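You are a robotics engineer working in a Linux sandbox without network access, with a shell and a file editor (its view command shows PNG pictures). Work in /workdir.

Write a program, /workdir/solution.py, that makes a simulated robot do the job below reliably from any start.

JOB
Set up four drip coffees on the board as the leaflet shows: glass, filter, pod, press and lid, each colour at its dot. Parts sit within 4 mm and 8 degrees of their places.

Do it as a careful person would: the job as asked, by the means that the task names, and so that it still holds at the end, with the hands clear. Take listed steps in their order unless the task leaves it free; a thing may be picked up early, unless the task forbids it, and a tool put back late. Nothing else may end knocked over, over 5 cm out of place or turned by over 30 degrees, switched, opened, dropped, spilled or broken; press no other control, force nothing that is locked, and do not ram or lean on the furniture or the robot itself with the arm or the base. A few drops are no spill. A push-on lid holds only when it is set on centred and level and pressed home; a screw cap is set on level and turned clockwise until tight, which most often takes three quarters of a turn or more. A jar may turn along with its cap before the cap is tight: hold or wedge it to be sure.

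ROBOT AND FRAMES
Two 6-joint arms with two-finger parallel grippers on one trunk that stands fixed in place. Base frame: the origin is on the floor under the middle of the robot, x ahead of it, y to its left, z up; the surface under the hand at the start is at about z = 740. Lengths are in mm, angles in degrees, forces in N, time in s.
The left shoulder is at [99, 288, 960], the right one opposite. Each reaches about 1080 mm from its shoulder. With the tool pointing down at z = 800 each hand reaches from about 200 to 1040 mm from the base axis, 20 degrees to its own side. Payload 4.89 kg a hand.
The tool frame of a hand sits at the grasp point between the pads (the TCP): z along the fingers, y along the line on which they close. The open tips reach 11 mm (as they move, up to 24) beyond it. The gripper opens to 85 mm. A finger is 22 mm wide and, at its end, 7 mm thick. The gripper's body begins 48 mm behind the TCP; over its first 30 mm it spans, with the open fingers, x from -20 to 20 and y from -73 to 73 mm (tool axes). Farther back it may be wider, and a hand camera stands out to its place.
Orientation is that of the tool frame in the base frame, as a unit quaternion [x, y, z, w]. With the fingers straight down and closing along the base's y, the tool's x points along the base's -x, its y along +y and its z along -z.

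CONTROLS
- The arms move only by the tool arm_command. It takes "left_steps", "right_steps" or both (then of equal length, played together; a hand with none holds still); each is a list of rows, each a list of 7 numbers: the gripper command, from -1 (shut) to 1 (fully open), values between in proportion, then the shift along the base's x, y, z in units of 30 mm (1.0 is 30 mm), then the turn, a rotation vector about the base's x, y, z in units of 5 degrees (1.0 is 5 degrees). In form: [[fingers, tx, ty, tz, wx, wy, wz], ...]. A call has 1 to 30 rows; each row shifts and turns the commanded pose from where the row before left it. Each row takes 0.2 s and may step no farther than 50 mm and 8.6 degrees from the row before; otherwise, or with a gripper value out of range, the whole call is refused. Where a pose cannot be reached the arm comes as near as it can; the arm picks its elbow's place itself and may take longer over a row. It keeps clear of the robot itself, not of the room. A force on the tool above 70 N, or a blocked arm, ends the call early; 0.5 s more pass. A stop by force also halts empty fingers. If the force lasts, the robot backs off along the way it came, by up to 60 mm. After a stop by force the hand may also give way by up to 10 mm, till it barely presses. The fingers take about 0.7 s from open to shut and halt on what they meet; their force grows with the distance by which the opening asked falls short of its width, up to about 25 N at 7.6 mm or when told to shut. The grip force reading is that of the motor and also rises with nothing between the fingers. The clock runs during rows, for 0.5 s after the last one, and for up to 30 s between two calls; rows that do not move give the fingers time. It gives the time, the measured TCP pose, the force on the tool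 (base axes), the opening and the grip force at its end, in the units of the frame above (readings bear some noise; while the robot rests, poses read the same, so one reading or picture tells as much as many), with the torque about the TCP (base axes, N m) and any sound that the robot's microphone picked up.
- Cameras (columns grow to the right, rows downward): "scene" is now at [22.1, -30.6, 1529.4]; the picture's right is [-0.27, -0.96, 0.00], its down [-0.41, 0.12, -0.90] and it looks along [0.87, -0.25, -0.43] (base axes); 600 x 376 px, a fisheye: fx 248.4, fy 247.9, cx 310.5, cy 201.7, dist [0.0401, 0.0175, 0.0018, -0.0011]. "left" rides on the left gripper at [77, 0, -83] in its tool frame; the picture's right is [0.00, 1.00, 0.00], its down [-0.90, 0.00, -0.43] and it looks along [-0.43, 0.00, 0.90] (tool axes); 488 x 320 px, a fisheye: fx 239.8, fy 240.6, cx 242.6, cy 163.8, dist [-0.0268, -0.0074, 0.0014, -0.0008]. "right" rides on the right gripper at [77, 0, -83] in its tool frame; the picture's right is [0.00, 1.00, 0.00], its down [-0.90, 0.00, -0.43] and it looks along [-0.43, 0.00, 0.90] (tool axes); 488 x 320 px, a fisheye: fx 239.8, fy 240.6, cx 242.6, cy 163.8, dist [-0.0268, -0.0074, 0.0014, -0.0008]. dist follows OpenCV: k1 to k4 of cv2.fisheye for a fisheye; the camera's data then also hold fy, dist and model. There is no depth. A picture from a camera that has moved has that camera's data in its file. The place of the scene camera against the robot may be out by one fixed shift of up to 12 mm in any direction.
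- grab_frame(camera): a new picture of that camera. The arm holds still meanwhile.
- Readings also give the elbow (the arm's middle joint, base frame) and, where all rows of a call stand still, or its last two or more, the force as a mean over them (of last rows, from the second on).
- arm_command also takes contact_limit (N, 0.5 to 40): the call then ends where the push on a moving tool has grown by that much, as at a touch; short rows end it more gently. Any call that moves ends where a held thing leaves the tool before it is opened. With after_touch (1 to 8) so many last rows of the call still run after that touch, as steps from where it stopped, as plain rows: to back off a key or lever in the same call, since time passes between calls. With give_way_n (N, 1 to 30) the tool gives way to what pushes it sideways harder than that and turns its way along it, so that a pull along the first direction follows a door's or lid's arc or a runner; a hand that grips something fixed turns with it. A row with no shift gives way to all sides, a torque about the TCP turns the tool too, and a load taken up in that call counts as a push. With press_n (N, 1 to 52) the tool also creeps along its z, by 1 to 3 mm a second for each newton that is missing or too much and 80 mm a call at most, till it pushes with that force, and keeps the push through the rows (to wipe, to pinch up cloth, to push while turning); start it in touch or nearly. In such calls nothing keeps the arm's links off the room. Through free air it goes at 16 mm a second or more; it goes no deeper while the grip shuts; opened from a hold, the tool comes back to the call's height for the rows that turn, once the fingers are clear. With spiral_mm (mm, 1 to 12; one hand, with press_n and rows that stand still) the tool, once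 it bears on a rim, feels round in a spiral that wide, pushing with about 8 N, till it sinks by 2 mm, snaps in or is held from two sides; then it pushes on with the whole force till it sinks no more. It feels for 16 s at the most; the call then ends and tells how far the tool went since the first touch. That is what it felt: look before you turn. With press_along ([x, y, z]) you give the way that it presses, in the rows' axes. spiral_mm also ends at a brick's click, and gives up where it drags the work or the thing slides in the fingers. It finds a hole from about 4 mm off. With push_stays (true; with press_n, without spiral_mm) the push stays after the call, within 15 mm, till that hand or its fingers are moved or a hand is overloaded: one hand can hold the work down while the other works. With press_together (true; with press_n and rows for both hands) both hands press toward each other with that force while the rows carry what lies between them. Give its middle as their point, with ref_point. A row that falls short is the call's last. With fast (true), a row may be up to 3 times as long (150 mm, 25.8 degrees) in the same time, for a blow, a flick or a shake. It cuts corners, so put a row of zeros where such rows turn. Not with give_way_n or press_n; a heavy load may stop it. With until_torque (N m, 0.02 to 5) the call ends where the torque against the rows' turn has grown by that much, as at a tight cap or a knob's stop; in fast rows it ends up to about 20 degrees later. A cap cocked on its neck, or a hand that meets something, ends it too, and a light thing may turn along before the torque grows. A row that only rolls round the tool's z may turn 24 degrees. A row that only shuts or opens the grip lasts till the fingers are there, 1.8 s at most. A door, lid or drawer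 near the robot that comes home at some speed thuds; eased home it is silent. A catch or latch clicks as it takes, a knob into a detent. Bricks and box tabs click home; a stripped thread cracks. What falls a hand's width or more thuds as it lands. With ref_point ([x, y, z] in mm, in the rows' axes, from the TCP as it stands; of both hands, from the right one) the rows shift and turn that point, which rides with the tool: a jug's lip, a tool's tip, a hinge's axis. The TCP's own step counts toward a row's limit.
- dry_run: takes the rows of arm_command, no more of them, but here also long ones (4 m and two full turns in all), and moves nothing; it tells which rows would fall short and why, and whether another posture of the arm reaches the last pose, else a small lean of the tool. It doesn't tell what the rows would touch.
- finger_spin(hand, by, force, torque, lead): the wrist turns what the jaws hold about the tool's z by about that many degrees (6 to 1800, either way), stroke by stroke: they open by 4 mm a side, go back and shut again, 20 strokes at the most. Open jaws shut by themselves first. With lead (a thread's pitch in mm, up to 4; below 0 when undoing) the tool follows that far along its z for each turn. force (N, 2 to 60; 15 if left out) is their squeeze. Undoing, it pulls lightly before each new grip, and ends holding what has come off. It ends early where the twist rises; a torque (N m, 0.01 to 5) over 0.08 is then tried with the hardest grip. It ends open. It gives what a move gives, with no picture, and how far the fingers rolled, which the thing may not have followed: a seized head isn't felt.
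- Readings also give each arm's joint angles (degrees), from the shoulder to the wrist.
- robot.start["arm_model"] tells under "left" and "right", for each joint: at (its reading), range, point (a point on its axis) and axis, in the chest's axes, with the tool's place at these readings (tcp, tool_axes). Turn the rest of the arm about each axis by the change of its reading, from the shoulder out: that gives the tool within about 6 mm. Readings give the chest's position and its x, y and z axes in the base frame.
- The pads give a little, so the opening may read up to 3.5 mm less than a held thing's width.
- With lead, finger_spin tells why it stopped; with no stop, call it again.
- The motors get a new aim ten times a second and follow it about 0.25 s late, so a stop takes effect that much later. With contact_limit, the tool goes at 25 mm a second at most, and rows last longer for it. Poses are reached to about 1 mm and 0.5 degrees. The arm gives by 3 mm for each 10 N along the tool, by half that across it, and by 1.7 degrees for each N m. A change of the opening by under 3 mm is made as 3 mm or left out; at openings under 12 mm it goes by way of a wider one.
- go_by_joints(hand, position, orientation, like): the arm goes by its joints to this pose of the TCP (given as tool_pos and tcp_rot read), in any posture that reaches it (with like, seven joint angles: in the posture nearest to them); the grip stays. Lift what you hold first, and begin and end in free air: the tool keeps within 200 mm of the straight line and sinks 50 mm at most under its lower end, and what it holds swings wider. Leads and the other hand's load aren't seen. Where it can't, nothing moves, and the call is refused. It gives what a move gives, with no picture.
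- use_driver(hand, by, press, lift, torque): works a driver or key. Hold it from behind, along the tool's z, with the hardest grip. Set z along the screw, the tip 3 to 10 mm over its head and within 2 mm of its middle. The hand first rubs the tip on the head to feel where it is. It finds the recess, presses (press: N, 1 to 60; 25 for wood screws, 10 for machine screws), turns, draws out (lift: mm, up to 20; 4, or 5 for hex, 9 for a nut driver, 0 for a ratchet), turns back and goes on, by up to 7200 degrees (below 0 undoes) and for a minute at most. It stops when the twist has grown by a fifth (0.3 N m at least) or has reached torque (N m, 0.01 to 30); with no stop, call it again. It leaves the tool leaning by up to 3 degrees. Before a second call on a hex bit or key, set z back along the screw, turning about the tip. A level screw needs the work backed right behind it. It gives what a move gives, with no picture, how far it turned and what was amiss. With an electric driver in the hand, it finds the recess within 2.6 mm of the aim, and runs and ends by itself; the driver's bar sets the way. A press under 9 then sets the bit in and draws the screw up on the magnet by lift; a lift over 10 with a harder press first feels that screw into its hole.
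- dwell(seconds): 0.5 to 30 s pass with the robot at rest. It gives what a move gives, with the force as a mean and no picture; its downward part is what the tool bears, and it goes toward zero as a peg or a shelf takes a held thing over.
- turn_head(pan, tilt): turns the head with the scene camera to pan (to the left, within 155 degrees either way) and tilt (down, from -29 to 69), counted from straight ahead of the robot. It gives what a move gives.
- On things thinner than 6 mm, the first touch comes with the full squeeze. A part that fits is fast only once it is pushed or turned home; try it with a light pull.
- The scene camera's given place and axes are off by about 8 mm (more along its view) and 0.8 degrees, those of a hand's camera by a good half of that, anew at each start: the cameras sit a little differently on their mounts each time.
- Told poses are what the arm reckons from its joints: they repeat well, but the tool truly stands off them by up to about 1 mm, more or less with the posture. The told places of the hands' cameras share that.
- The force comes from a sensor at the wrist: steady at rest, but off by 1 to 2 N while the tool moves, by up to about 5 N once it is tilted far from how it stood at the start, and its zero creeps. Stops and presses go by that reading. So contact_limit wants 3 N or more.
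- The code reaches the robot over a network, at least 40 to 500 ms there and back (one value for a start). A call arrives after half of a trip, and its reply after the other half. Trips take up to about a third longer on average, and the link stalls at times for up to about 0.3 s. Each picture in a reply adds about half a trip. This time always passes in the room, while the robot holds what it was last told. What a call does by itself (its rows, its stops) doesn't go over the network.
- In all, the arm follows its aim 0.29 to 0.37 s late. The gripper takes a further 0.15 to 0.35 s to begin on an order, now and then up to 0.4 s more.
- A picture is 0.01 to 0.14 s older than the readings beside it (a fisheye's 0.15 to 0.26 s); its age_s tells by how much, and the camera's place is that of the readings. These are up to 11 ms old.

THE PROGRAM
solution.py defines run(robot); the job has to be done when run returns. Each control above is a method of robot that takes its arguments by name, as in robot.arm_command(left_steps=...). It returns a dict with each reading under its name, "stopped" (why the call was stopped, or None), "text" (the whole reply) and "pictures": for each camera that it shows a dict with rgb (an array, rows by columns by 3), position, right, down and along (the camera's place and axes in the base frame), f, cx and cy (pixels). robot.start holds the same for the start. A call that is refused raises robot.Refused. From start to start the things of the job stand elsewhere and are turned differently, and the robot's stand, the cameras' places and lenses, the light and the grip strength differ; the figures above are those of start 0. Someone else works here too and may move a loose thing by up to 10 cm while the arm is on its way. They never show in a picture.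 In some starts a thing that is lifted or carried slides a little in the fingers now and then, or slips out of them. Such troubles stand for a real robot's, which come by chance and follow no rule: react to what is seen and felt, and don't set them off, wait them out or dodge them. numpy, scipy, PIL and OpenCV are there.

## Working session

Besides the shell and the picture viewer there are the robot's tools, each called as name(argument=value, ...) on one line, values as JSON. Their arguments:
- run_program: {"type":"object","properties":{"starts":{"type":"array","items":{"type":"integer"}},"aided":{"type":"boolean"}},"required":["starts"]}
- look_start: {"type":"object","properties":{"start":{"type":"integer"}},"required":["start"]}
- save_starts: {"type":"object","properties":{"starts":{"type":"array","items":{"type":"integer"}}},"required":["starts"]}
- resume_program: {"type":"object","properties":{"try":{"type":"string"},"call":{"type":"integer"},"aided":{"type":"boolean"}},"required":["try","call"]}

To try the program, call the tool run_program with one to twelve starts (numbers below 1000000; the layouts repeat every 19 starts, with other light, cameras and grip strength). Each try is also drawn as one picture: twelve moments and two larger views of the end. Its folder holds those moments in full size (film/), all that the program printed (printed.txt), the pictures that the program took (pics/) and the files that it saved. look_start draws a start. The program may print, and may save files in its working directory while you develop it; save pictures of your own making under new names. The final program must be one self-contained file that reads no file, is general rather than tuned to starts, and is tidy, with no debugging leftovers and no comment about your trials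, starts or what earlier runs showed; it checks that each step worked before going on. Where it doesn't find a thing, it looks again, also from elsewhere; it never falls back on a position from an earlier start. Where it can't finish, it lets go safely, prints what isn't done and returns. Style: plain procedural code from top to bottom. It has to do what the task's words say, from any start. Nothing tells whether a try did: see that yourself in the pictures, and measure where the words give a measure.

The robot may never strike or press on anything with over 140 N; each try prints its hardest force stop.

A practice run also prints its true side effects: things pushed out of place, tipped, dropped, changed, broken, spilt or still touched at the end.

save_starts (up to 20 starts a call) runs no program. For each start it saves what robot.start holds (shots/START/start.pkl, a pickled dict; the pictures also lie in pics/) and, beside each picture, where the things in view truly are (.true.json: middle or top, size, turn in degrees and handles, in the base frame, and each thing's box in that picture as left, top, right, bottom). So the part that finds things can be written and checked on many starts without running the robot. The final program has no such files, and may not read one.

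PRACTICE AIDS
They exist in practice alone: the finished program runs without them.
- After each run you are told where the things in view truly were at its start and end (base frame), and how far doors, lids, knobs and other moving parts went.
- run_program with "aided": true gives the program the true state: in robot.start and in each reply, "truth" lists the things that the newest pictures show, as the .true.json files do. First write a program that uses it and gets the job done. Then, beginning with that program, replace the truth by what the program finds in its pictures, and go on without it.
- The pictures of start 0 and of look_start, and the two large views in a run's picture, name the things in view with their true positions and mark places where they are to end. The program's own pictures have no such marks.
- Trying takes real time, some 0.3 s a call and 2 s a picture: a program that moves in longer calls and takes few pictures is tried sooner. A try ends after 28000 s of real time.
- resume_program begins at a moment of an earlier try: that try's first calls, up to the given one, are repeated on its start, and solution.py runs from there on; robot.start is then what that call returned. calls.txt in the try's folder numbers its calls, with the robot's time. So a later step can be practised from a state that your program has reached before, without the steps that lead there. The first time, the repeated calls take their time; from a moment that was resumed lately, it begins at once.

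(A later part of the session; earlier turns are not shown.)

View /workdir/view/a.png

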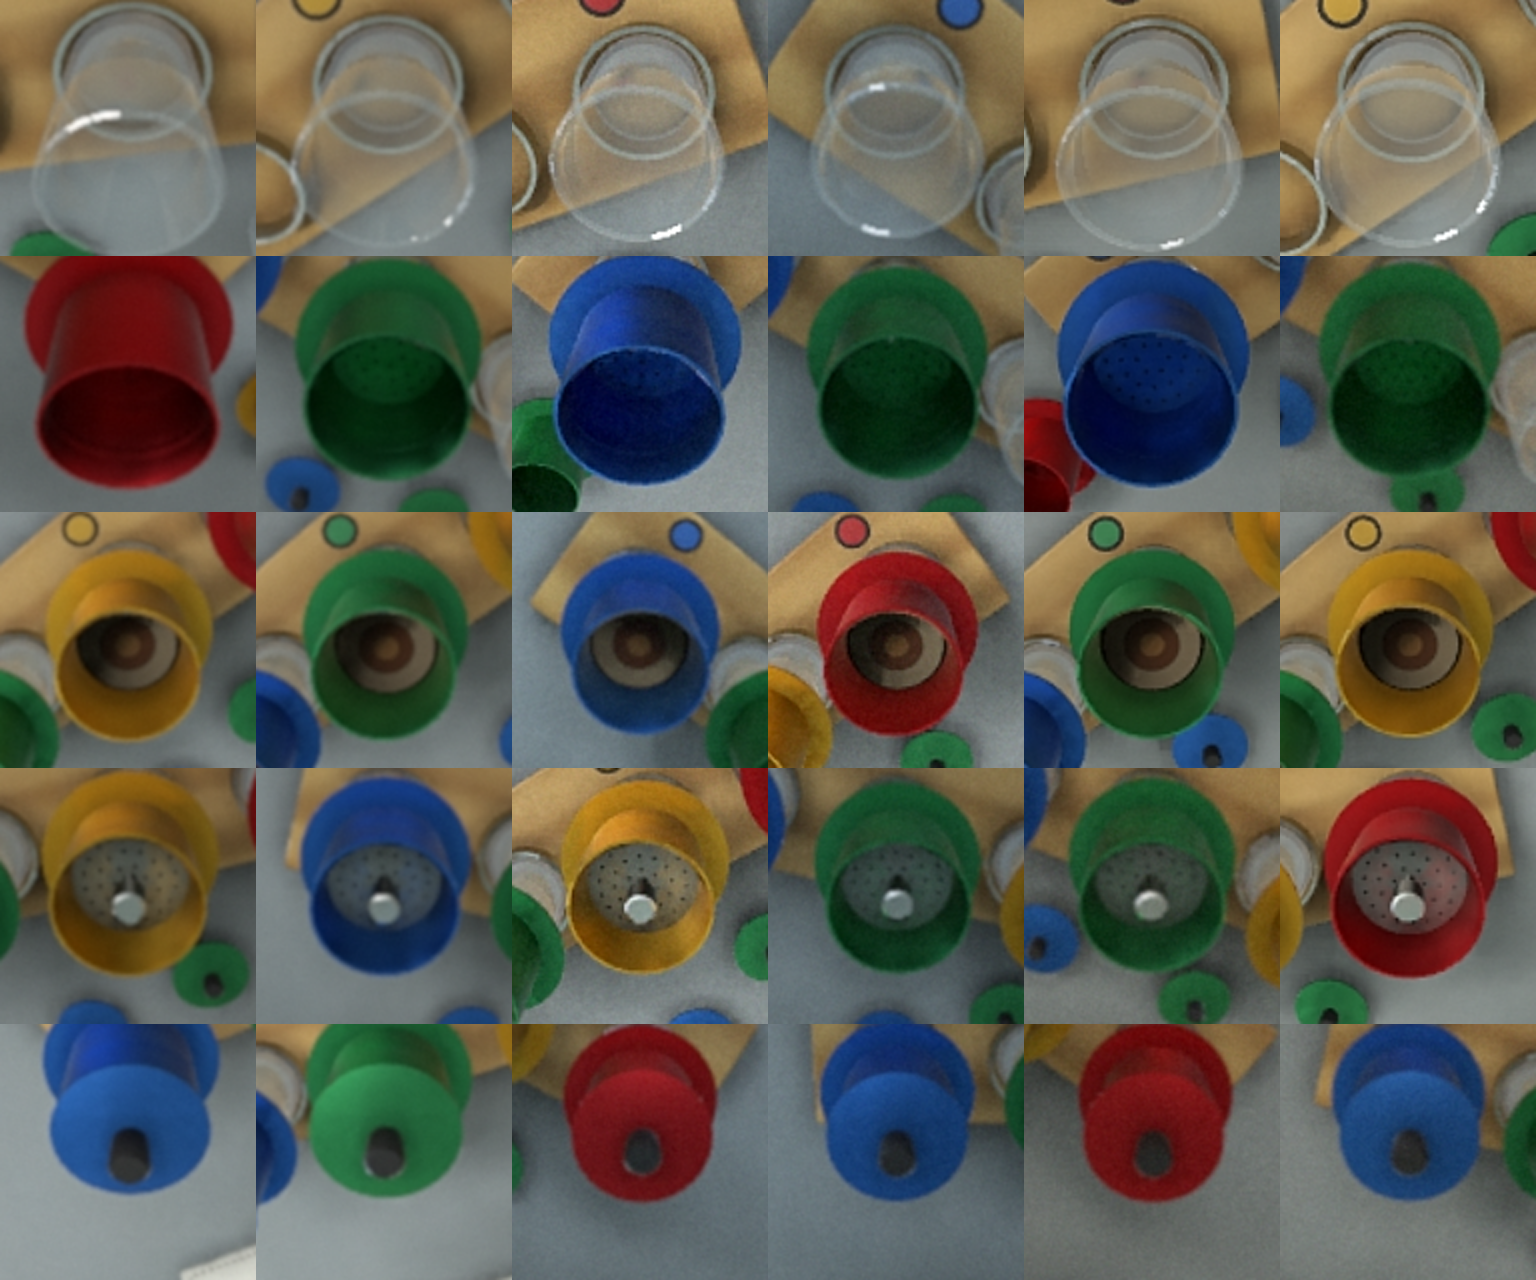

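```bash
cd /workdir && ls && ls src dev runs && cat dev/build.sh && wc -l src/*.py && cat src/a_head.py src/b_motion.py
```

```text
__pycache__
dev
pics
runs
shots
solution.py
src
start0
view
dev:
build.sh
cal0.py
cam.py
collect_run.py
common.py
evid.py
lay.py
lib0.py
mont.py
moves.py
ov0.py
prof.py
summ.py
t_board.py
t_det.py
t_hand.py
t_plan.py
t_q.py
t_sc.py
t_sc2.py
t_sc3.py
tracer.py

runs:
002_start1
004_start0
005_start0
006_start100
006_start101
006_start102
006_start103
006_start104
006_start95
006_start96
006_start97
006_start98
006_start99
007_start105
007_start106
007_start107
007_start108
008_start105
008_start106
008_start107
008_start108
008_start109
008_start110

src:
a_head.py
b_motion.py
c_pictures.py
d_board.py
e_parts.py
f_plan.py
g_job.py
#!/bin/bash
cd /workdir; cat src/*.py > solution.py
if [ "$1" != final ]; then cat dev/tracer.py >> solution.py; fi
python3 -m py_compile solution.py && wc -l solution.py
   63 src/a_head.py
   99 src/b_motion.py
  140 src/c_pictures.py
  107 src/d_board.py
  249 src/e_parts.py
  126 src/f_plan.py
  217 src/g_job.py
 1001 total
"""Set up four drip coffees: glasses, filters, pods, presses and lids, in the leaflet's order.

Lengths are in mm and angles in degrees, in the robot's base frame, unless noted.
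"""
import itertools

import cv2
import numpy as np
from scipy.ndimage import gaussian_filter1d, maximum_filter
from scipy.optimize import least_squares, linear_sum_assignment
from scipy.spatial.transform import Rotation, Slerp

HANDS = {"left": 1, "right": -1}
UP = np.array([0.0, 0.0, 1.0])
TABLE_Z = 740.0
CAMERA_AT = np.array([77.0, 0.0, -83.0])
CAMERA_ALONG = np.array([-0.43, 0.0, 0.90])
SHOULDER = np.array([60.0, 420.0, 960.0])
WRIST_BEHIND, WRIST_ASIDE, WRIST_LINK = 242.0, 134.0, 100.0

BOARD_TOP, BOARD_HALF = 18.5, (62.0, 208.0)
RING_PITCH, RING_RADIUS, RING_TOP = 98.0, 32.45, 30.0
DOT_AHEAD, DOT_RADIUS = 52.1, 10.4

STEPS = ("glass", "filter", "pod", "press", "lid")
HUES = {"red": 355.0, "yellow": 42.0, "green": 140.0, "blue": 218.0}

# Each part is round. Its body is a pile of cylinders (radius, top), measured from its foot.
BODIES = {
    "glass": [(30.0, 85.0)],
    "filter": [(41.0, 8.0), (28.0, 62.0)],
    "pod": [(24.5, 19.0)],
    "press": [(24.5, 3.0), (6.0, 33.0)],
    "lid": [(30.0, 10.0), (7.5, 29.0)],
}
# Its outline lists (radius, height, which points of that circle, what kind of edge shows there).
OUTLINES = {
    "glass": [(28.9, 85.4, "all", "light line"), (27.5, 1.5, "near", "fall")]
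             + [(27.5 + 0.03 * z, z, "sides", "fall") for z in (10.0, 20.0, 30.0, 40.0, 50.0, 60.0)],
    "filter": [(40.7, 7.5, "all", "step"), (28.2, 62.0, "far", "step"), (27.1, 62.2, "near", "step")]
              + [(28.0, z, "sides", "step") for z in (30.0, 40.0, 50.0)],
    "pod": [(12.7, 19.3, "all", "step"), (5.5, 19.1, "all", "step"), (24.0, 4.0, "near", "step"),
            (22.8, 18.0, "far", "step")],
    "press": [(24.5, 1.5, "near", "step"), (24.8, 2.5, "far", "step"), (6.0, 33.0, "all", "step"),
              (6.0, 27.0, "sides", "step")],
    "lid": [(29.7, 9.0, "all", "step"), (7.5, 14.5, "near", "step"), (7.3, 28.3, "far", "step"),
            (7.5, 21.0, "sides", "step")],
}
# Heights above the table: where its foot first meets the part below, and where it comes to rest.
ENTRIES = {"glass": 30.0, "filter": 103.3, "pod": 158.0, "press": 158.0, "lid": 158.0}
SEATS = {"glass": 18.1, "filter": 96.1, "pod": 105.0, "press": 123.1, "lid": 151.5}
# How it is held: the width there, the height of the fingertips over its foot, how far from the tips
# its axis crosses the pads, the openings to come with and to let go with, and the most the hand may lean.
GRIPS = {
    "glass": dict(width=59.2, tips=52.0, inset=15.0, come=82.0, leave=74.0, lean=36),
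    "filter": dict(width=55.8, tips=30.0, inset=15.0, come=78.0, leave=70.0, lean=36),
    "pod": dict(width=48.3, tips=7.0, inset=4.0, come=68.0, leave=60.0, lean=24),
    "press": dict(width=11.9, tips=19.0, inset=6.5, come=40.0, leave=19.0, lean=18),
    "lid": dict(width=15.0, tips=14.0, inset=6.0, come=42.0, leave=30.0, lean=30),
}

arms = {}
world = {}


# ---------------------------------------------------------------- moving the arms

def about_z(angle):
    return Rotation.from_euler("z", angle, degrees=True).as_matrix()


def tool_axes(yaw, lean=0.0):
    """Fingers down and jaws level; the camera trails the heading yaw, the tips lean towards it."""
    return about_z(yaw) @ Rotation.from_euler("y", 180.0 - lean, degrees=True).as_matrix()


def tip_reach(opening):
    """How far the fingertips stand beyond the TCP at this opening."""
    return np.sqrt(57.15 ** 2 - (opening / 2 - 5.0) ** 2) - 32.0


def posture(hand, points, axes):
    """For tool poses: the heading of the arm, how far it has to stretch and how far its last joint has to roll."""
    side = HANDS[hand]
    wrist = points - WRIST_BEHIND * axes[..., 2] - SHOULDER * (1, side, 1)
    aside = np.arcsin(WRIST_ASIDE / np.maximum(np.hypot(wrist[..., 0], wrist[..., 1]), WRIST_ASIDE))
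    heading = np.arctan2(wrist[..., 1], wrist[..., 0]) + side * aside
    across = np.stack([-np.sin(heading), np.cos(heading), 0 * heading], -1)
    link = np.cross(axes[..., 2], across)
    link /= np.linalg.norm(link, axis=-1, keepdims=True)
    stretch = np.linalg.norm(wrist - WRIST_LINK * link + side * WRIST_ASIDE * across, axis=-1)
    roll = np.arctan2(-(axes[..., 1] * link).sum(-1), -(axes[..., 0] * link).sum(-1))
    return np.degrees(heading), stretch, np.degrees(roll)


def wound_yaw(hand, point, axes):
    """The tool's yaw, counted the way round that the last joint can take."""
    heading, _, roll = posture(hand, point, axes)
    return heading + roll + (np.degrees(np.arctan2(-axes[0, 1], axes[1, 1])) - heading - roll + 180) % 360 - 180


def route(hand, point, axes, step):
    """Poses on the straight way from the arm's present aim, itself included, to this pose."""
    start, start_axes = arms[hand]["aim"]
    yaws = wound_yaw(hand, start, start_axes), wound_yaw(hand, point, axes)
    tilts = Rotation.from_matrix([about_z(-yaws[0]) @ start_axes, about_z(-yaws[1]) @ axes])
    turn = abs(yaws[1] - yaws[0]) + np.degrees((tilts[0].inv() * tilts[1]).magnitude())
    shares = np.linspace(0.0, 1.0, int(max(np.linalg.norm(point - start) / step, turn / 8.0)) + 2)
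    return (start + np.outer(shares, point - start),
            about_z(np.interp(shares, (0, 1), yaws)[:, None]) @ Slerp((0, 1), tilts)(shares).as_matrix())


def rows_to(hand, point, axes, step):
    points, frames = route(hand, point, axes, step)
    turns = Rotation.from_matrix(frames[1:] @ frames[:-1].transpose(0, 2, 1)).as_rotvec(degrees=True)
    fingers = np.full(len(turns), arms[hand]["asked"] / 42.5 - 1.0)
    return np.column_stack([fingers, np.diff(points, axis=0) / 30.0, turns / 5.0]).tolist()


def note(reply):
    """Keep the readings of a reply."""
    for hand, arm in arms.items():
        arm["at"] = np.array(reply[hand + "_tool_pos"], float)
        arm["axes"] = Rotation.from_quat(reply[hand + "_tcp_rot"]).as_matrix()
        arm["opening"] = float(reply[hand + "_opening"])


def move(robot, goals, step=45.0, **options):
    """Go straight to goals, {hand: (point, axes)}; tells whether the hands got there without a stop."""
    rows = {hand: rows_to(hand, *goal, step) for hand, goal in goals.items()}
    length = max(len(r) for r in rows.values())
    for r in rows.values():
        r += [[r[0][0]] + [0.0] * 6] * (length - len(r))
    for first in range(0, length, 30):
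        reply = robot.arm_command(**{hand + "_steps": r[first:first + 30] for hand, r in rows.items()}, **options)
        note(reply)
        if reply["stopped"]:
            break
    arrived = True
    for hand, (point, axes) in goals.items():
        arm = arms[hand]
        there = np.linalg.norm(arm["at"] - point) < 6.0 and np.trace(axes.T @ arm["axes"]) > 2.997
        there = there and not reply["stopped"]
        arm["aim"] = (point, axes) if there else (arm["at"], arm["axes"])
        arrived = arrived and there
    return arrived


def rise(robot, hand, by, **options):
    point, axes = arms[hand]["aim"]
    return move(robot, {hand: (point + by * UP, axes)}, **options)


def set_fingers(robot, hand, opening):
    arms[hand]["asked"] = opening
    note(robot.arm_command(**{hand + "_steps": [[opening / 42.5 - 1.0] + [0.0] * 6]}))


def camera_pose(place, yaw, lean):
    """The tool pose that puts the hand's camera at place."""
    axes = tool_axes(yaw, lean)
    return np.asarray(place, float) - axes @ CAMERA_AT, axes
```

```bash
cd /workdir && cat src/c_pictures.py src/d_board.py
```

```text
# ---------------------------------------------------------------- pictures

LINE_COLOURS = {"dark line": (-0.4, -0.4, -0.2), "grey line": (-0.5, 0.0, 1.0), "light line": (0.3, 0.4, 0.3)}


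def project(view, points):
    """Pixel (column, row) of points, by the fisheye model."""
    q = (np.asarray(points) - view["origin"]) @ view["frame"].T
    radius = np.hypot(q[..., 0], q[..., 1]) + 1e-6
    angle = np.minimum(np.arctan2(radius, q[..., 2]), 1.5)
    k, a2 = view["dist"], angle * angle
    scale = angle * (1 + a2 * (k[0] + a2 * (k[1] + a2 * (k[2] + a2 * k[3])))) / radius
    return np.stack([view["cx"] + view["f"] * scale * q[..., 0], view["cy"] + view["fy"] * scale * q[..., 1]], -1)


def sample(image, pixels, smooth=cv2.INTER_LINEAR):
    grid = pixels.reshape(-1, pixels.shape[-2], 2).astype(np.float32)
    return cv2.remap(image, grid, None, smooth).reshape(pixels.shape[:-1] + image.shape[2:])


def is_clear(view, pixels):
    return sample(view["clear"], pixels) > 0.99


def mounted(view, mount):
    """The view with its camera shifted and turned by the mount's error (mm, radians)."""
    told = np.array([view["right"], view["down"], view["along"]], float)
    frame = Rotation.from_rotvec(mount[3:]).as_matrix().T @ told
    return dict(view, origin=view["position"] + mount[:3] @ told, frame=frame)


def finger_blocks(opening):
    """Corners of convex blocks that enclose the two fingers, in the tool's frame."""
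    face, tip = opening / 2, tip_reach(opening)
    pad = [(11.5, face, tip), (11.5, face + 7, tip), (11.5, face, tip - 39), (11.5, face + 8, tip - 39)]
    back = [(8, face + 7, tip - 4), (8, face + 15, tip - 22), (8, face + 16, tip - 39), (8, face + 7, tip - 39)]
    link = [(14, face + 1, tip - 41), (14, face + 30, tip - 45), (16, 55, -75), (16, 5, -80)]
    return [np.array([(sx * x, sy * y, z) for x, y, z in block for sx in (-1, 1)], float)
            for block in (pad, back, link) for sy in (-1, 1)]


def without(view, blocks, margin=2):
    """The view with the pixels behind these convex blocks marked as not clear."""
    hidden = np.zeros(view["clear"].shape, np.uint8)
    for corners in blocks:
        hull = cv2.convexHull(np.round(project(view, corners)).astype(np.int32))
        cv2.fillConvexPoly(hidden, hull, 1)
    hidden = cv2.dilate(hidden, np.ones((2 * margin + 1, 2 * margin + 1), np.uint8))
    return dict(view, clear=view["clear"] * (hidden == 0))


def prepared(view):
    """The view with its camera's mount corrected, and the fingers and the lens's edge masked."""
    view = mounted(view, arms[view["hand"]]["mount"])
    rows, columns = np.indices(view["rgb"].shape[:2])
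    inside = np.hypot(columns - view["cx"], rows - view["cy"]) < 0.97 * view["f"]
    inside[:3], inside[-3:] = False, False
    view["clear"] = inside.astype(np.float32)
    view["log"] = np.log(view["rgb"].astype(np.float32) + 20.0)
    return without(view, [view["tool"] + b @ view["axes"].T for b in finger_blocks(view["opening"])], 4)


def look(robot, hand):
    arm = arms[hand]
    picture = robot.grab_frame(camera=hand)["pictures"][hand]
    return prepared(dict(picture, hand=hand, tool=arm["at"], axes=arm["axes"], opening=arm["opening"]))


def ground_grid(low, high, cell):
    """Points (x, y) of a grid, with x along its rows and y along its columns."""
    xs, ys = (np.arange(low[i], high[i], cell, dtype=np.float32) for i in (0, 1))
    return np.stack(np.meshgrid(xs, ys, indexing="ij"), -1)


def plane_pixels(view, grid, z):
    return project(view, np.dstack([grid, np.full(grid.shape[:2], z, np.float32)]))


def peaks(score, grid, spacing, least):
    """Local maxima of a score over a grid as (score, point), the best first."""
    size = int(spacing / (grid[1, 0, 0] - grid[0, 0, 0])) * 2 + 1
    found = np.argwhere((score == maximum_filter(score, size)) & (score > least))
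    return sorted(((float(score[i, j]), grid[i, j].astype(float)) for i, j in found), key=lambda p: -p[0])


def edge_response(profiles, look_for, zoom):
    """How strongly the sought edge shows along colour profiles that run outwards, a quarter pixel a sample."""
    if look_for == "step":
        return 3.0 * np.linalg.norm(gaussian_filter1d(profiles, 3.2, axis=1, order=1), axis=2)
    if look_for == "fall":
        return -12.0 * gaussian_filter1d(profiles.mean(2), 4.0, axis=1, order=1)
    line = profiles @ np.float32(LINE_COLOURS[look_for])
    return 2.0 * (gaussian_filter1d(line, 3.6 * zoom, axis=1) - gaussian_filter1d(line, 8.0 * zoom, axis=1))


def seek_edges(view, points, tangents, look_for, reach):
    """Search across the projected curve; gives the pixels found, their normals and their weights."""
    pixels = project(view, points)
    along = project(view, points + 0.5 * tangents) - project(view, points - 0.5 * tangents)
    zoom = max(1.0, np.linalg.norm(along, axis=1).mean() / 1.3)
    along /= np.linalg.norm(along, axis=1)[:, None] + 1e-9
    normals = np.stack([-along[:, 1], along[:, 0]], 1)
    offsets = np.arange(-reach - 8.0, reach + 8.01, 0.25)
    across = pixels[:, None] + offsets[None, :, None] * normals[:, None]
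    profiles = np.mean([sample(view["log"], across + side * along[:, None], cv2.INTER_CUBIC) for side in (-1, 0, 1)], 0)
    response = edge_response(profiles, look_for, zoom)
    crest = (response >= np.roll(response, 1, 1)) & (response > np.roll(response, -1, 1)) & (abs(offsets) <= reach)
    liking = np.where(crest, response / (abs(response) + 0.1) * np.exp(-0.5 * (offsets / reach) ** 2), 0.0)
    index, best = np.arange(len(pixels)), np.clip(liking.argmax(1), 1, len(offsets) - 2)
    before, top, after = (response[index, best + i] for i in (-1, 0, 1))
    fine = np.clip(0.5 * (before - after) / np.minimum(before - 2 * top + after, -1e-9), -1, 1)
    found = pixels + (offsets[best] + 0.25 * fine)[:, None] * normals
    strength = np.maximum(top, 0.0) * (liking.max(1) > 0) * is_clear(view, found) * is_clear(view, pixels)
    return found, normals, strength / (strength + 0.02)


def fit_curves(curves, start, prior, reaches):
    """Fit parameters so that curves(parameters), a list of (view, points, tangents, look_for), lie on edges.

    Gives the parameters and how well the points in sight then lie on edges (0 to 1).
    """
    def misses(v):
        pixels = np.concatenate([project(view, points) for view, points, _, _ in curves(v)])
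        return ((pixels - found) * normals).sum(1)

    def residuals(v):
        return np.concatenate([misses(v) * weights, prior(v)])

    values = np.array(start, float)
    for reach in reaches:
        found, normals, strength = map(np.concatenate, zip(*[seek_edges(*curve, reach) for curve in curves(values)]))
        for _ in range(3):
            weights = strength / np.hypot(1.0, misses(values) * 3.0 / reach)
            base = residuals(values)
            slopes = np.stack([(residuals(values + step) - base) / 1e-3 for step in np.eye(len(values)) * 1e-3], 1)
            values = values - np.linalg.lstsq(slopes, base, rcond=None)[0]
    in_view = sum(is_clear(view, project(view, points)).sum() for view, points, _, _ in curves(values))
    return values, (strength * np.exp(-0.5 * (misses(values) / 0.8) ** 2)).sum() / max(in_view, 0.3 * len(strength))


# ---------------------------------------------------------------- the board and the cameras' mounts

def board_axes(board):
    """Unit vectors from the dots towards the rings, and along the row of rings."""
    c, s = np.cos(board[2]), np.sin(board[2])
    return np.array([c, s]), np.array([-s, c])


def ring_centres(board):
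    return board[:2] + np.outer((np.arange(4) - 1.5) * RING_PITCH, board_axes(board)[1])


def dot_centres(board):
    return ring_centres(board) - DOT_AHEAD * board_axes(board)[0]


def circles(centres, z, radius, count):
    """Points and tangents of level circles."""
    angle = np.arange(count) * 2 * np.pi / count
    out = np.stack([np.cos(angle), np.sin(angle), 0 * angle], 1)
    points = np.concatenate([np.append(centre, z) + radius * out for centre in centres])
    return points, np.tile(np.cross(UP, out), (len(centres), 1))


def board_curves(view, board, rings=True):
    curves = [(view, *circles(dot_centres(board), TABLE_Z + BOARD_TOP, DOT_RADIUS, 20), "dark line")]
    if rings:
        curves.append((view, *circles(ring_centres(board), TABLE_Z + RING_TOP, RING_RADIUS, 32), "grey line"))
    return curves


def circle_score(view, grid, z, radius):
    """For each grid point: how well the edges on the plane z follow a circle around it (-1 to 1)."""
    cell = grid[1, 0, 0] - grid[0, 0, 0]
    pixels = plane_pixels(view, grid, z)
    image = cv2.GaussianBlur(sample(view["log"], pixels), (0, 0), 0.8)
    gx, gy = np.gradient(image, axis=0), np.gradient(image, axis=1)
    scale = is_clear(view, pixels) / ((gx * gx + gy * gy).sum(2) + 0.001)
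    half = int(radius / cell) + 4
    dx, dy = np.mgrid[-half:half + 1, -half:half + 1] * cell
    band = np.exp(-0.5 * ((np.hypot(dx, dy) - radius) / 2.0) ** 2)
    angle = 2 * np.arctan2(dy, dx)
    return sum(cv2.filter2D((field * scale).astype(np.float32), -1, band * wave / band.sum(),
                            borderType=cv2.BORDER_CONSTANT)
               for field, wave in (((gx * gx - gy * gy).sum(2), np.cos(angle)), (2 * (gx * gy).sum(2), np.sin(angle))))


def spot_board(view):
    """Rough board pose (x, y, turn in radians) in one view, with its score."""
    cell, low = 2.0, view["origin"][:2] - (200.0, 450.0)
    grid = ground_grid(low, low + (600.0, 900.0), cell)
    dots = circle_score(view, grid, TABLE_Z + BOARD_TOP, DOT_RADIUS)
    rings = circle_score(view, grid, TABLE_Z + RING_TOP, RING_RADIUS)
    best = (0.0, None)
    for (_, dot), turn, index in itertools.product(peaks(dots, grid, 30.0, 0.3)[:10], range(-60, 61), range(4)):
        board = np.array([0.0, 0.0, np.radians(turn)])
        board[:2] = dot - dot_centres(board)[index]
        score = (sample(dots, (dot_centres(board) - low)[:, ::-1] / cell).mean()
                 + sample(rings, (ring_centres(board) - low)[:, ::-1] / cell).mean()) / 2
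        if score > best[0]:
            best = (score, board)
    return best


def board_marks(board):
    """The middles of the four dots and of the four rings' tops."""
    return np.column_stack([np.vstack([dot_centres(board), ring_centres(board)]),
                            TABLE_Z + np.repeat([BOARD_TOP, RING_TOP], 4)])


def spot_marks(view, board):
    """The pixels at which the board's marks show, given its rough pose, and how sure each of them is."""
    pixels, sure = [], []
    for mark, radius in zip(board_marks(board), np.repeat([DOT_RADIUS, RING_RADIUS], 4)):
        grid = ground_grid(mark[:2] - 70.0, mark[:2] + 70.0, 1.0)
        score = circle_score(view, grid, mark[2], radius) * (np.linalg.norm(grid - mark[:2], axis=2) < 30.0)
        pixels.append(project(view, np.append(grid[np.unravel_index(score.argmax(), score.shape)], mark[2])))
        sure.append(score.max() > 0.55)
    return np.array(pixels), np.array(sure)


def fit_mount(views, board):
    """Fit the board's pose and one camera's mount error; also gives the quality of the fit."""
    def prior(v):
        return np.concatenate([v[3:6] / 10.0, v[6:] / 0.02])

    def misses(v):
        return np.concatenate([((project(mounted(view, v[3:]), board_marks(v[:3])) - pixels)[sure]).ravel()
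                               for view, (pixels, sure) in zip(views, marks)] + [2.0 * prior(v)])

    def curves(v):
        return [curve for view in views for curve in board_curves(mounted(view, v[3:]), v[:3])]

    marks = [spot_marks(view, board) for view in views]
    rough = least_squares(misses, [*board, 0, 0, 0, 0, 0, 0], loss="soft_l1", x_scale="jac").x
    values, quality = fit_curves(curves, rough, prior, (3, 3, 2, 2))
    return values[:3], values[3:], quality


def fit_board(views, board):
    """Fit the board's pose to calibrated views; also gives the quality of the fit."""
    def curves(v):
        return [curve for view in views for curve in board_curves(view, v)]

    return fit_curves(curves, board, lambda v: (v - board) / (4.0, 4.0, 0.002), (4, 3, 2))
```

```bash
cd /workdir && cat src/e_parts.py src/f_plan.py
```

```text
# ---------------------------------------------------------------- finding the parts

LEAST_SCORES = {"glass": 0.3, "filter": 0.55, "pod": 0.55, "press": 0.35, "lid": 0.55}


def bearings(radius, which, distance, spacing):
    """Angles (radians) of a circle's points, counted from the direction of the camera."""
    if which == "sides":
        angle = np.arccos(np.minimum(radius / distance, 1.0))
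        return [angle, -angle]
    count = 2 * max(int(np.pi * radius / spacing), 4)
    angles = (np.arange(count) + 0.5) * 2 * np.pi / count - np.pi
    return [a for a in angles if which == "all" or (which == "near") == (abs(a) < np.pi / 2)]


def in_sight(kind, radius, height, angle, distance, eye_height):
    """Whether the part's own core leaves this point of its outline in sight."""
    core, top = BODIES[kind][-1]
    if radius <= core + 1.0:
        return np.ones(np.shape(distance), bool)
    x, y = radius * np.cos(angle), radius * np.sin(angle)
    dx, dy = distance - x, -y
    share = np.clip(-(x * dx + y * dy) / (dx * dx + dy * dy + 1e-6), 0.0, (top - height) / max(eye_height - height, 1.0))
    return np.hypot(x + share * dx, y + share * dy) > core + 1.5


def edge_field(view, grid, z, look_for):
    """The sought edges on the plane z, as terms (constant, cosine, sine) of their direction, and where it is clear."""
    def slope(image, dx, dy):
        return cv2.Sobel(image, -1, dy, dx, ksize=3, scale=0.125 * (dx + dy))

    pixels = plane_pixels(view, grid, z)
    image = cv2.GaussianBlur(sample(view["log"], pixels), (0, 0), 0.8)
    if look_for == "step":
        gx, gy, add = slope(image, 1, 0), slope(image, 0, 1), np.ones(3, np.float32)
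        xx, yy, xy = (gx * gx) @ add, (gy * gy) @ add, (gx * gy) @ add
        terms = np.dstack([0 * xx, xx - yy, 2 * xy]) / (xx + yy + 2e-4)[..., None]
    else:
        grey = image @ np.float32(LINE_COLOURS["light line"])
        gx, gy = slope(grey, 1, 0), slope(grey, 0, 1)
        if look_for == "fall":
            terms = np.dstack([0 * gx, -gx, -gy]) / np.sqrt(gx * gx + gy * gy + 1e-4)[..., None]
        else:
            xx, yy, xy = slope(grey, 2, 0), slope(grey, 0, 2), slope(grey, 1, 1)
            size = np.sqrt(xx * xx + yy * yy + 2 * xy * xy + 0.5 * (gx * gx + gy * gy) + 1e-4)
            terms = -np.dstack([(xx + yy) / 2, (xx - yy) / 2, xy]) / size[..., None]
    return np.dstack([terms, np.ones_like(terms[..., 0])]) * is_clear(view, pixels)[..., None]


def clutter_vote(view, grid, z):
    """For each grid point: how much more detail shows close to it than around it, and the share in sight."""
    grey = cv2.GaussianBlur(view["log"].mean(2), (0, 0), 0.7)
    detail = cv2.GaussianBlur((grey - cv2.GaussianBlur(grey, (0, 0), 2.0)) ** 2, (0, 0), 1.5)
    pixels = plane_pixels(view, grid, z)
    clear = np.float32(is_clear(view, pixels))
    busy = clear * sample(detail / (detail + 2e-4), pixels)
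    distance = np.hypot(*np.mgrid[-24:25, -24:25]) * (grid[1, 0, 0] - grid[0, 0, 0])
    inner, outer = (np.float32(zone / zone.sum()) for zone in (distance < 22.0, abs(distance - 40.0) < 6.0))
    seen = cv2.filter2D(clear, -1, inner)
    around = cv2.filter2D(busy, -1, outer) / (cv2.filter2D(clear, -1, outer) + 0.01)
    return cv2.filter2D(busy, -1, inner) - seen * around, seen


def outline_votes(view, grid, foot):
    """For each kind and grid point: the summed fit of the edges to its outline, and the share in sight."""
    cell, votes = grid[1, 0, 0] - grid[0, 0, 0], {"clutter": clutter_vote(view, grid, foot + 3.0)}
    towards = view["origin"][:2].astype(np.float32) - grid
    distance = np.hypot(towards[..., 0], towards[..., 1]) + np.float32(1e-3)
    heading = np.arctan2(towards[..., 1], towards[..., 0])
    rows, columns = np.indices(distance.shape, np.float32)
    for kind in STEPS:
        fit, seen, count = np.zeros_like(distance), np.zeros_like(distance), 0
        for radius, height, which, look_for in OUTLINES[kind]:
            field, span = edge_field(view, grid, foot + height, look_for), np.float32(radius / cell)
            for angle in np.float32(bearings(radius, which, distance, 9.0)):
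                c, s = np.cos(heading + angle), np.sin(heading + angle)
                terms = cv2.remap(field, columns + span * s, rows + span * c, cv2.INTER_LINEAR)
                if look_for != "fall":
                    c, s = c * c - s * s, 2 * c * s
                sight = in_sight(kind, radius, height, angle, distance, float(view["origin"][2] - foot))
                fit += sight * (terms[..., 0] + terms[..., 1] * c + terms[..., 2] * s)
                seen += sight * terms[..., 3]
                count += 1
        votes[kind] = fit / count, seen / count
    return votes


def outline_scores(views, low, high, foot=TABLE_Z):
    """How well a part of each kind would match the views at each point of a grid; near views count most."""
    cell, border = 2.0, 44.0
    grid = ground_grid(np.subtract(low, border), np.add(high, border), cell)
    sums = {kind: np.zeros((2,) + grid.shape[:2], np.float32) for kind in STEPS + ("clutter",)}
    for view in views:
        first = np.maximum((view["origin"][:2] - 420.0 - grid[0, 0]) / cell, 0).astype(int)
        last = np.maximum((view["origin"][:2] + 420.0 - grid[0, 0]) / cell, 0).astype(int)
        window = np.s_[first[0]:last[0], first[1]:last[1]]
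        if min(grid[window].shape[:2]) < 30:
            continue
        slant = np.linalg.norm(grid[window] - view["origin"][:2], axis=2) / (view["origin"][2] - foot)
        for kind, vote in outline_votes(view, grid[window], foot).items():
            sums[kind][(slice(None),) + window] += np.array(vote) / (1 + slant ** 2)
    scores = {kind: fit / (seen + 0.15) for kind, (fit, seen) in sums.items()}
    scores["press"] = (scores["press"] + scores["clutter"]) / 2
    return grid, scores


def colours_at(views, points, most=3):
    """The colours of the points, from the nearest views in which they are clear."""
    colours = np.zeros((0, 3))
    for view in sorted(views, key=lambda v: np.linalg.norm(v["origin"] - points[0])):
        if len(colours) < most * len(points):
            pixels = project(view, points)
            colours = np.concatenate([colours, sample(view["rgb"], pixels)[is_clear(view, pixels)]])
    return colours


def colour_at(views, points):
    """Median hue (degrees), saturation and brightness of the points in the views, or None if none is in sight."""
    colours = colours_at(views, points)
    return cv2.cvtColor(np.float32([[np.median(colours, 0)]]), cv2.COLOR_RGB2HSV)[0, 0] if len(colours) else None


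def hue_gap(hue, name):
    return abs((hue - HUES[name] + 180) % 360 - 180)


def hue_name(hue):
    return min(HUES, key=lambda name: hue_gap(hue, name))


def part_colour(views, kind, place, foot=TABLE_Z):
    """The part's colour name ("plain" for kinds that have none), or None if its colours don't fit the kind."""
    radius, height = {"glass": (15, 45), "filter": (22, 45), "pod": (18, 18.5), "press": (16, 3), "lid": (20, 10)}[kind]
    body = colour_at(views, circles([place], foot + height, radius, 16)[0])
    if body is None:
        return None
    if kind in ("filter", "lid"):
        return hue_name(body[0]) if body[1] > 0.42 else None
    if kind == "pod":
        label = colour_at(views, circles([place], foot + height, 9.0, 16)[0])
        beige = hue_name(body[0]) == "yellow" and 0.12 < body[1] < 0.58
        return "plain" if beige and label is not None and label[2] < 0.75 * body[2] else None
    return "plain" if body[1] < 0.3 else None


def on_board(place, margin):
    return (abs(np.array(board_axes(world["board"])) @ (place - world["board"][:2])) < np.add(BOARD_HALF, margin)).all()


def table_colour(views):
    """The table's colour in one camera's views, taken from around the board."""
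    points = circles([world["board"][:2]], TABLE_Z, 240.0, 60)[0]
    return np.median(colours_at(views, points, len(views)), 0)


def table_share(views, place):
    """How much of the ground around a place looks like the table."""
    shares = []
    for view in sorted(views, key=lambda v: np.linalg.norm(v["origin"][:2] - place))[:4]:
        ratios = np.log((colours_at([view], circles([place], TABLE_Z, 48.0, 24)[0]) + 20) / (arms[view["hand"]]["table"] + 20))
        shares += list((abs(ratios.mean(1)) < 0.25) & (abs(ratios[:, 0] - ratios[:, 2]) < 0.06))
    return np.mean(shares) if shares else 0.0


def standing_parts(views, low, high):
    """The parts that stand on the table between the corners low and high, the clearest first."""
    grid, scores = outline_scores(views, low, high)
    candidates = []
    for kind, least in LEAST_SCORES.items():
        for score, place in peaks(scores[kind], grid, 20.0, least)[:40]:
            if (place >= low).all() and (place <= high).all() and not on_board(place, 15.0):
                colour = part_colour(views, kind, place)
                score *= min(1.0, table_share(views, place) + 0.3) if kind in ("glass", "press") else 1.0
                if colour and score > least:
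                    candidates.append({"kind": kind, "colour": colour, "foot": np.append(place, TABLE_Z), "score": score})
    parts = []
    for part in sorted(candidates, key=lambda p: -p["score"]):
        if all(np.linalg.norm(part["foot"] - p["foot"]) > BODIES[part["kind"]][0][0] + BODIES[p["kind"]][0][0] - 8.0
               for p in parts):
            parts.append(part)
    return parts


def outline_template(view, kind, foot, axis):
    """The part's outline as this view sees it: a list of (offsets from the foot, tangents, look_for)."""
    eye = view["origin"] - foot
    towards = eye - (eye @ axis) * axis
    distance = np.linalg.norm(towards) + 1e-6
    template = []
    for radius, height, which, look_for in OUTLINES[kind]:
        if which == "sides" and distance < 1.3 * radius:
            continue
        rises = (-4.0, -2.0, 0.0, 2.0, 4.0) if which == "sides" else (0.0,)
        spots = np.array([(angle, height + rise) for angle in bearings(radius, which, distance, 2.0) for rise in rises
                          if in_sight(kind, radius, height + rise, angle, distance, eye @ axis)])
        if len(spots):
            out = (np.outer(np.cos(spots[:, 0]), towards) + np.outer(np.sin(spots[:, 0]), np.cross(axis, towards)))
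            out /= distance
            template.append((radius * out + np.outer(spots[:, 1], axis), np.cross(axis, out), look_for))
    return template


def fit_part(view, kind, foot, axis, spread, reaches, frame=np.eye(3)):
    """Fit a part's foot and axis to a view; gives them and the quality of the fit.

    spread tells how far it may be off: shifts along and turns about the columns of frame (0 holds one fixed).
    """
    spread = np.array(spread, float)
    free = np.eye(6)[spread > 0] * spread
    pivot = (GRIPS[kind]["tips"] + GRIPS[kind]["inset"]) * axis
    template = outline_template(view, kind, foot, axis)

    def placed(v):
        change = v @ free
        turn = Rotation.from_rotvec(frame @ change[3:], degrees=True).as_matrix()
        return foot + frame @ change[:3] + pivot - turn @ pivot, turn

    def curves(v):
        at, turn = placed(v)
        return [(view, at + offsets @ turn.T, tangents @ turn.T, look_for) for offsets, tangents, look_for in template]

    values, quality = fit_curves(curves, np.zeros(len(free)), lambda v: 2.0 * v, reaches)
    at, turn = placed(values)
    return at, turn @ axis, quality


def part_blocks(kind, foot, axis=UP):
    """Corners of convex blocks that enclose a part."""
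    side = np.cross(axis, [0.6, 0.8, 0.0])
    side /= np.linalg.norm(side)
    rim = circles([(0.0, 0.0)], 0.0, 1.02, 20)[0] @ np.array([side, np.cross(axis, side), axis])
    return [np.concatenate([foot + radius * rim + z * axis for z in (0.0, top)]) for radius, top in BODIES[kind]]


def find_leaflet(views):
    """Points along the edge of the white leaflet's foot, which stands behind the board."""
    cell, middle = 8.0, world["board"][:2]
    grid = ground_grid(middle + (70.0, -400.0), middle + (460.0, 400.0), cell)
    total, count = np.zeros(grid.shape[:2]), np.zeros(grid.shape[:2])
    for view in views:
        pixels = plane_pixels(view, grid, TABLE_Z + 5.0)
        near = is_clear(view, pixels) & (np.linalg.norm(grid - view["origin"][:2], axis=2) < 500.0)
        total += near * (sample(view["rgb"], pixels).min(2) > 1.15 * arms[view["hand"]]["table"].max())
        count += near
    paper = cv2.morphologyEx(np.uint8(total > 0.5 * count), cv2.MORPH_CLOSE, np.ones((5, 5), np.uint8))
    paper = cv2.morphologyEx(paper, cv2.MORPH_OPEN, np.ones((5, 20), np.uint8))
    return np.array([grid[paper[:, j].argmax(), j] for j in range(0, paper.shape[1], 2) if paper[:, j].any()])


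# ---------------------------------------------------------------- choosing hands and poses

def obstacles(but=()):
    """All that stands on the table, but these parts, as upright cylinders (x, y, radius, top)."""
    board = world["board"]
    ahead, along = board_axes(board)
    things = [(*centre, RING_RADIUS + 3.0, TABLE_Z + RING_TOP) for centre in ring_centres(board)]
    things += [(*(board[:2] + a * ahead + b * along), 30.0, TABLE_Z + BOARD_TOP)
               for a in (-36.0, 36.0) for b in np.linspace(-182.0, 182.0, 13)]
    things += [(x + back + 15.0, y, 20.0, TABLE_Z + 2.0 * back + 30.0)
               for x, y in world["leaflet"] for back in (0.0, 30.0, 60.0, 95.0)]
    for part in world["loose"] + world["strays"] + sum(world["stacks"], []):
        if not any(part is other for other in but):
            things += [(*part["foot"][:2], radius, part["foot"][2] + top) for radius, top in BODIES[part["kind"]]]
    return np.array(things)


def hand_spheres(opening):
    """Spheres (x, y, z, radius) that enclose the hand and the wrist, in the tool's frame."""
    face, tip = opening / 2, tip_reach(opening)
    finger = [(-6.5, face + 3.5, tip - 4, 5.5), (6.5, face + 3.5, tip - 4, 5.5), (0, face + 5, tip - 17, 12),
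              (0, face + 7, tip - 34, 13), (0, face + 15, tip - 54, 18), (0, max(face + 9, 42), -66, 23)]
    body = [(0, 0, -85, 40), (0, 0, -130, 42), (0, 0, -185, 46), (0, 0, -WRIST_BEHIND, 60),
            (77, 0, -95, 26), (50, 0, -95, 24), (-45, 0, -90, 23)]
    return np.array([(x, side * y, z, radius) for x, y, z, radius in finger for side in (-1, 1)] + body, float)


def gaps(spheres, points, axes, things):
    """For tool poses, spheres and obstacles: the level gaps between them, and the heights of the spheres over them."""
    centres = (points[:, None] + spheres[:, :3] @ axes.transpose(0, 2, 1))[:, :, None]
    level = np.hypot(centres[..., 0] - things[:, 0], centres[..., 1] - things[:, 1]) - things[:, 2]
    return level, centres[..., 2] - things[:, 3]


def clearance(opening, points, axes, things):
    """For tool poses: the least distance between the hand and the obstacles."""
    spheres = hand_spheres(opening)
    things = things[np.hypot(*(things[:, :2] - points[0, :2]).T) < 300.0]
    level, above = gaps(spheres, points, axes, things)
    distance = np.where((level > 0) & (above > 0), np.hypot(level, above), np.maximum(level, above))
    return (distance - spheres[:, 3:]).min((1, 2), initial=100.0)


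def hold_point(kind, foot, axes):
    """Where the TCP is when a tool with these axes holds an upright part whose foot is here."""
    grip, down = GRIPS[kind], axes[..., 2]
    height = grip["tips"] - grip["inset"] * down[..., 2:] + 11.0 * abs(axes[..., 2:, 0])
    return foot + height * UP - (tip_reach(grip["width"]) - grip["inset"]) * down


def best_hold(hand, kind, foot, lean, opening, things):
    """The cost and the yaw of the best way to hold a part here at this lean; the cost is infinite if there is none."""
    yaws = np.arange(-180.0, 180.0, 7.5)
    axes = tool_axes(yaws[:, None], lean)
    points = hold_point(kind, foot, axes)
    _, stretch, roll = posture(hand, points, axes)
    raised = posture(hand, points + (TABLE_Z + 215.0 - foot[2]) * UP, axes)[1]
    stretch, room = np.maximum(stretch, raised), clearance(opening, points, axes, things)
    cost = 0.05 * np.maximum(22.0 - room, 0) ** 2 + 0.003 * np.maximum(stretch - 760.0, 0) ** 2 + 0.01 * abs(roll)
    cost[(room < 3.0) | (stretch > 806.0) | (abs(roll) > 166.0)] = np.inf
    return cost.min(), yaws[cost.argmin()]


def best_carries(parts, goals):
    """For each part and each goal, a foot and what lies under it, the cheapest way to carry it there."""
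    kind = parts[0]["kind"]
    grip = GRIPS[kind]
    ends = [(p["foot"], grip["come"], obstacles([p] + p.get("under", []))) for p in parts]
    ends += [(foot, grip["leave"], obstacles(under)) for foot, under in goals]
    carries = [[{"cost": np.inf} for _ in goals] for _ in parts]
    for hand, lean in itertools.product(HANDS, range(-grip["lean"], grip["lean"] + 1, 6)):
        holds = [best_hold(hand, kind, foot, lean, opening, things) for foot, opening, things in ends]
        for (i, (take_cost, take_yaw)), (j, (put_cost, put_yaw)) in itertools.product(
                enumerate(holds[:len(parts)]), enumerate(holds[len(parts):])):
            cost = (take_cost + put_cost + 10.0 * (lean / grip["lean"]) ** 2 + (lean < 0)
                    + 0.004 * np.linalg.norm(parts[i]["foot"] - goals[j][0]))
            if cost < carries[i][j]["cost"]:
                carries[i][j] = {"cost": cost, "hand": hand, "part": parts[i],
                                 "take": tool_axes(take_yaw, lean), "put": tool_axes(put_yaw, lean)}
    return carries


def seat(kind, slot):
    """Where the foot of a part of this kind belongs at this ring."""
    return np.append(ring_centres(world["board"])[slot], TABLE_Z + SEATS[kind])


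def next_carry(kind, slots):
    """Pair the loose parts of a kind with the slots, and give the pair to do now: the hardest that can be done."""
    parts = [part for part in world["loose"] if part["kind"] == kind]
    if not parts:
        return None
    carries = best_carries(parts, [(seat(kind, slot), world["stacks"][slot]) for slot in slots])
    costs = np.array([[min(carry["cost"], 1e3) if part["colour"] in ("plain", world["colours"][slot]) else 1e4
                       for carry, slot in zip(row, slots)] for row, part in zip(carries, parts)])
    pairs = [(i, j) for i, j in zip(*linear_sum_assignment(costs)) if costs[i, j] < 1e3]
    if not pairs:
        return None
    i, j = max(pairs, key=lambda pair: costs[pair])
    return dict(carries[i][j], slot=slots[j])


def travel_height(hand, point, axes, load):
    """The height of the TCP at which the hand and its load pass over everything on the way to this pose."""
    points, frames = route(hand, point, axes, 20.0)
    points[:, 2] = 0.0
    spheres = hand_spheres(arms[hand]["opening"])
    if load:
        radius = BODIES[load["kind"]][0][0]
        spheres = np.vstack([spheres, [*(load["foot"] + radius * load["axis"]), radius]])
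    anywhere = [0.0, 0.0, 1e4, TABLE_Z + BODIES["glass"][-1][1]]
    level, above = gaps(spheres, points, frames, np.vstack([obstacles(), anywhere]))
    return (spheres[:, 3:] - above)[level < spheres[:, 3:] + 15.0].max() + 22.0


def travel(robot, hand, point, axes, load=None):
    """Rise as far as needed, cross over and come down to this pose; tells whether the hand got there."""
    height = travel_height(hand, point, axes, load)
    start, start_axes = arms[hand]["aim"]
    if start[2] < height - 2.0 and not move(robot, {hand: (np.append(start[:2], height), start_axes)}, step=30.0):
        return False
    if point[2] < height - 2.0 and not move(robot, {hand: (np.append(point[:2], height), axes)}):
        return False
    return move(robot, {hand: (point, axes)})
```

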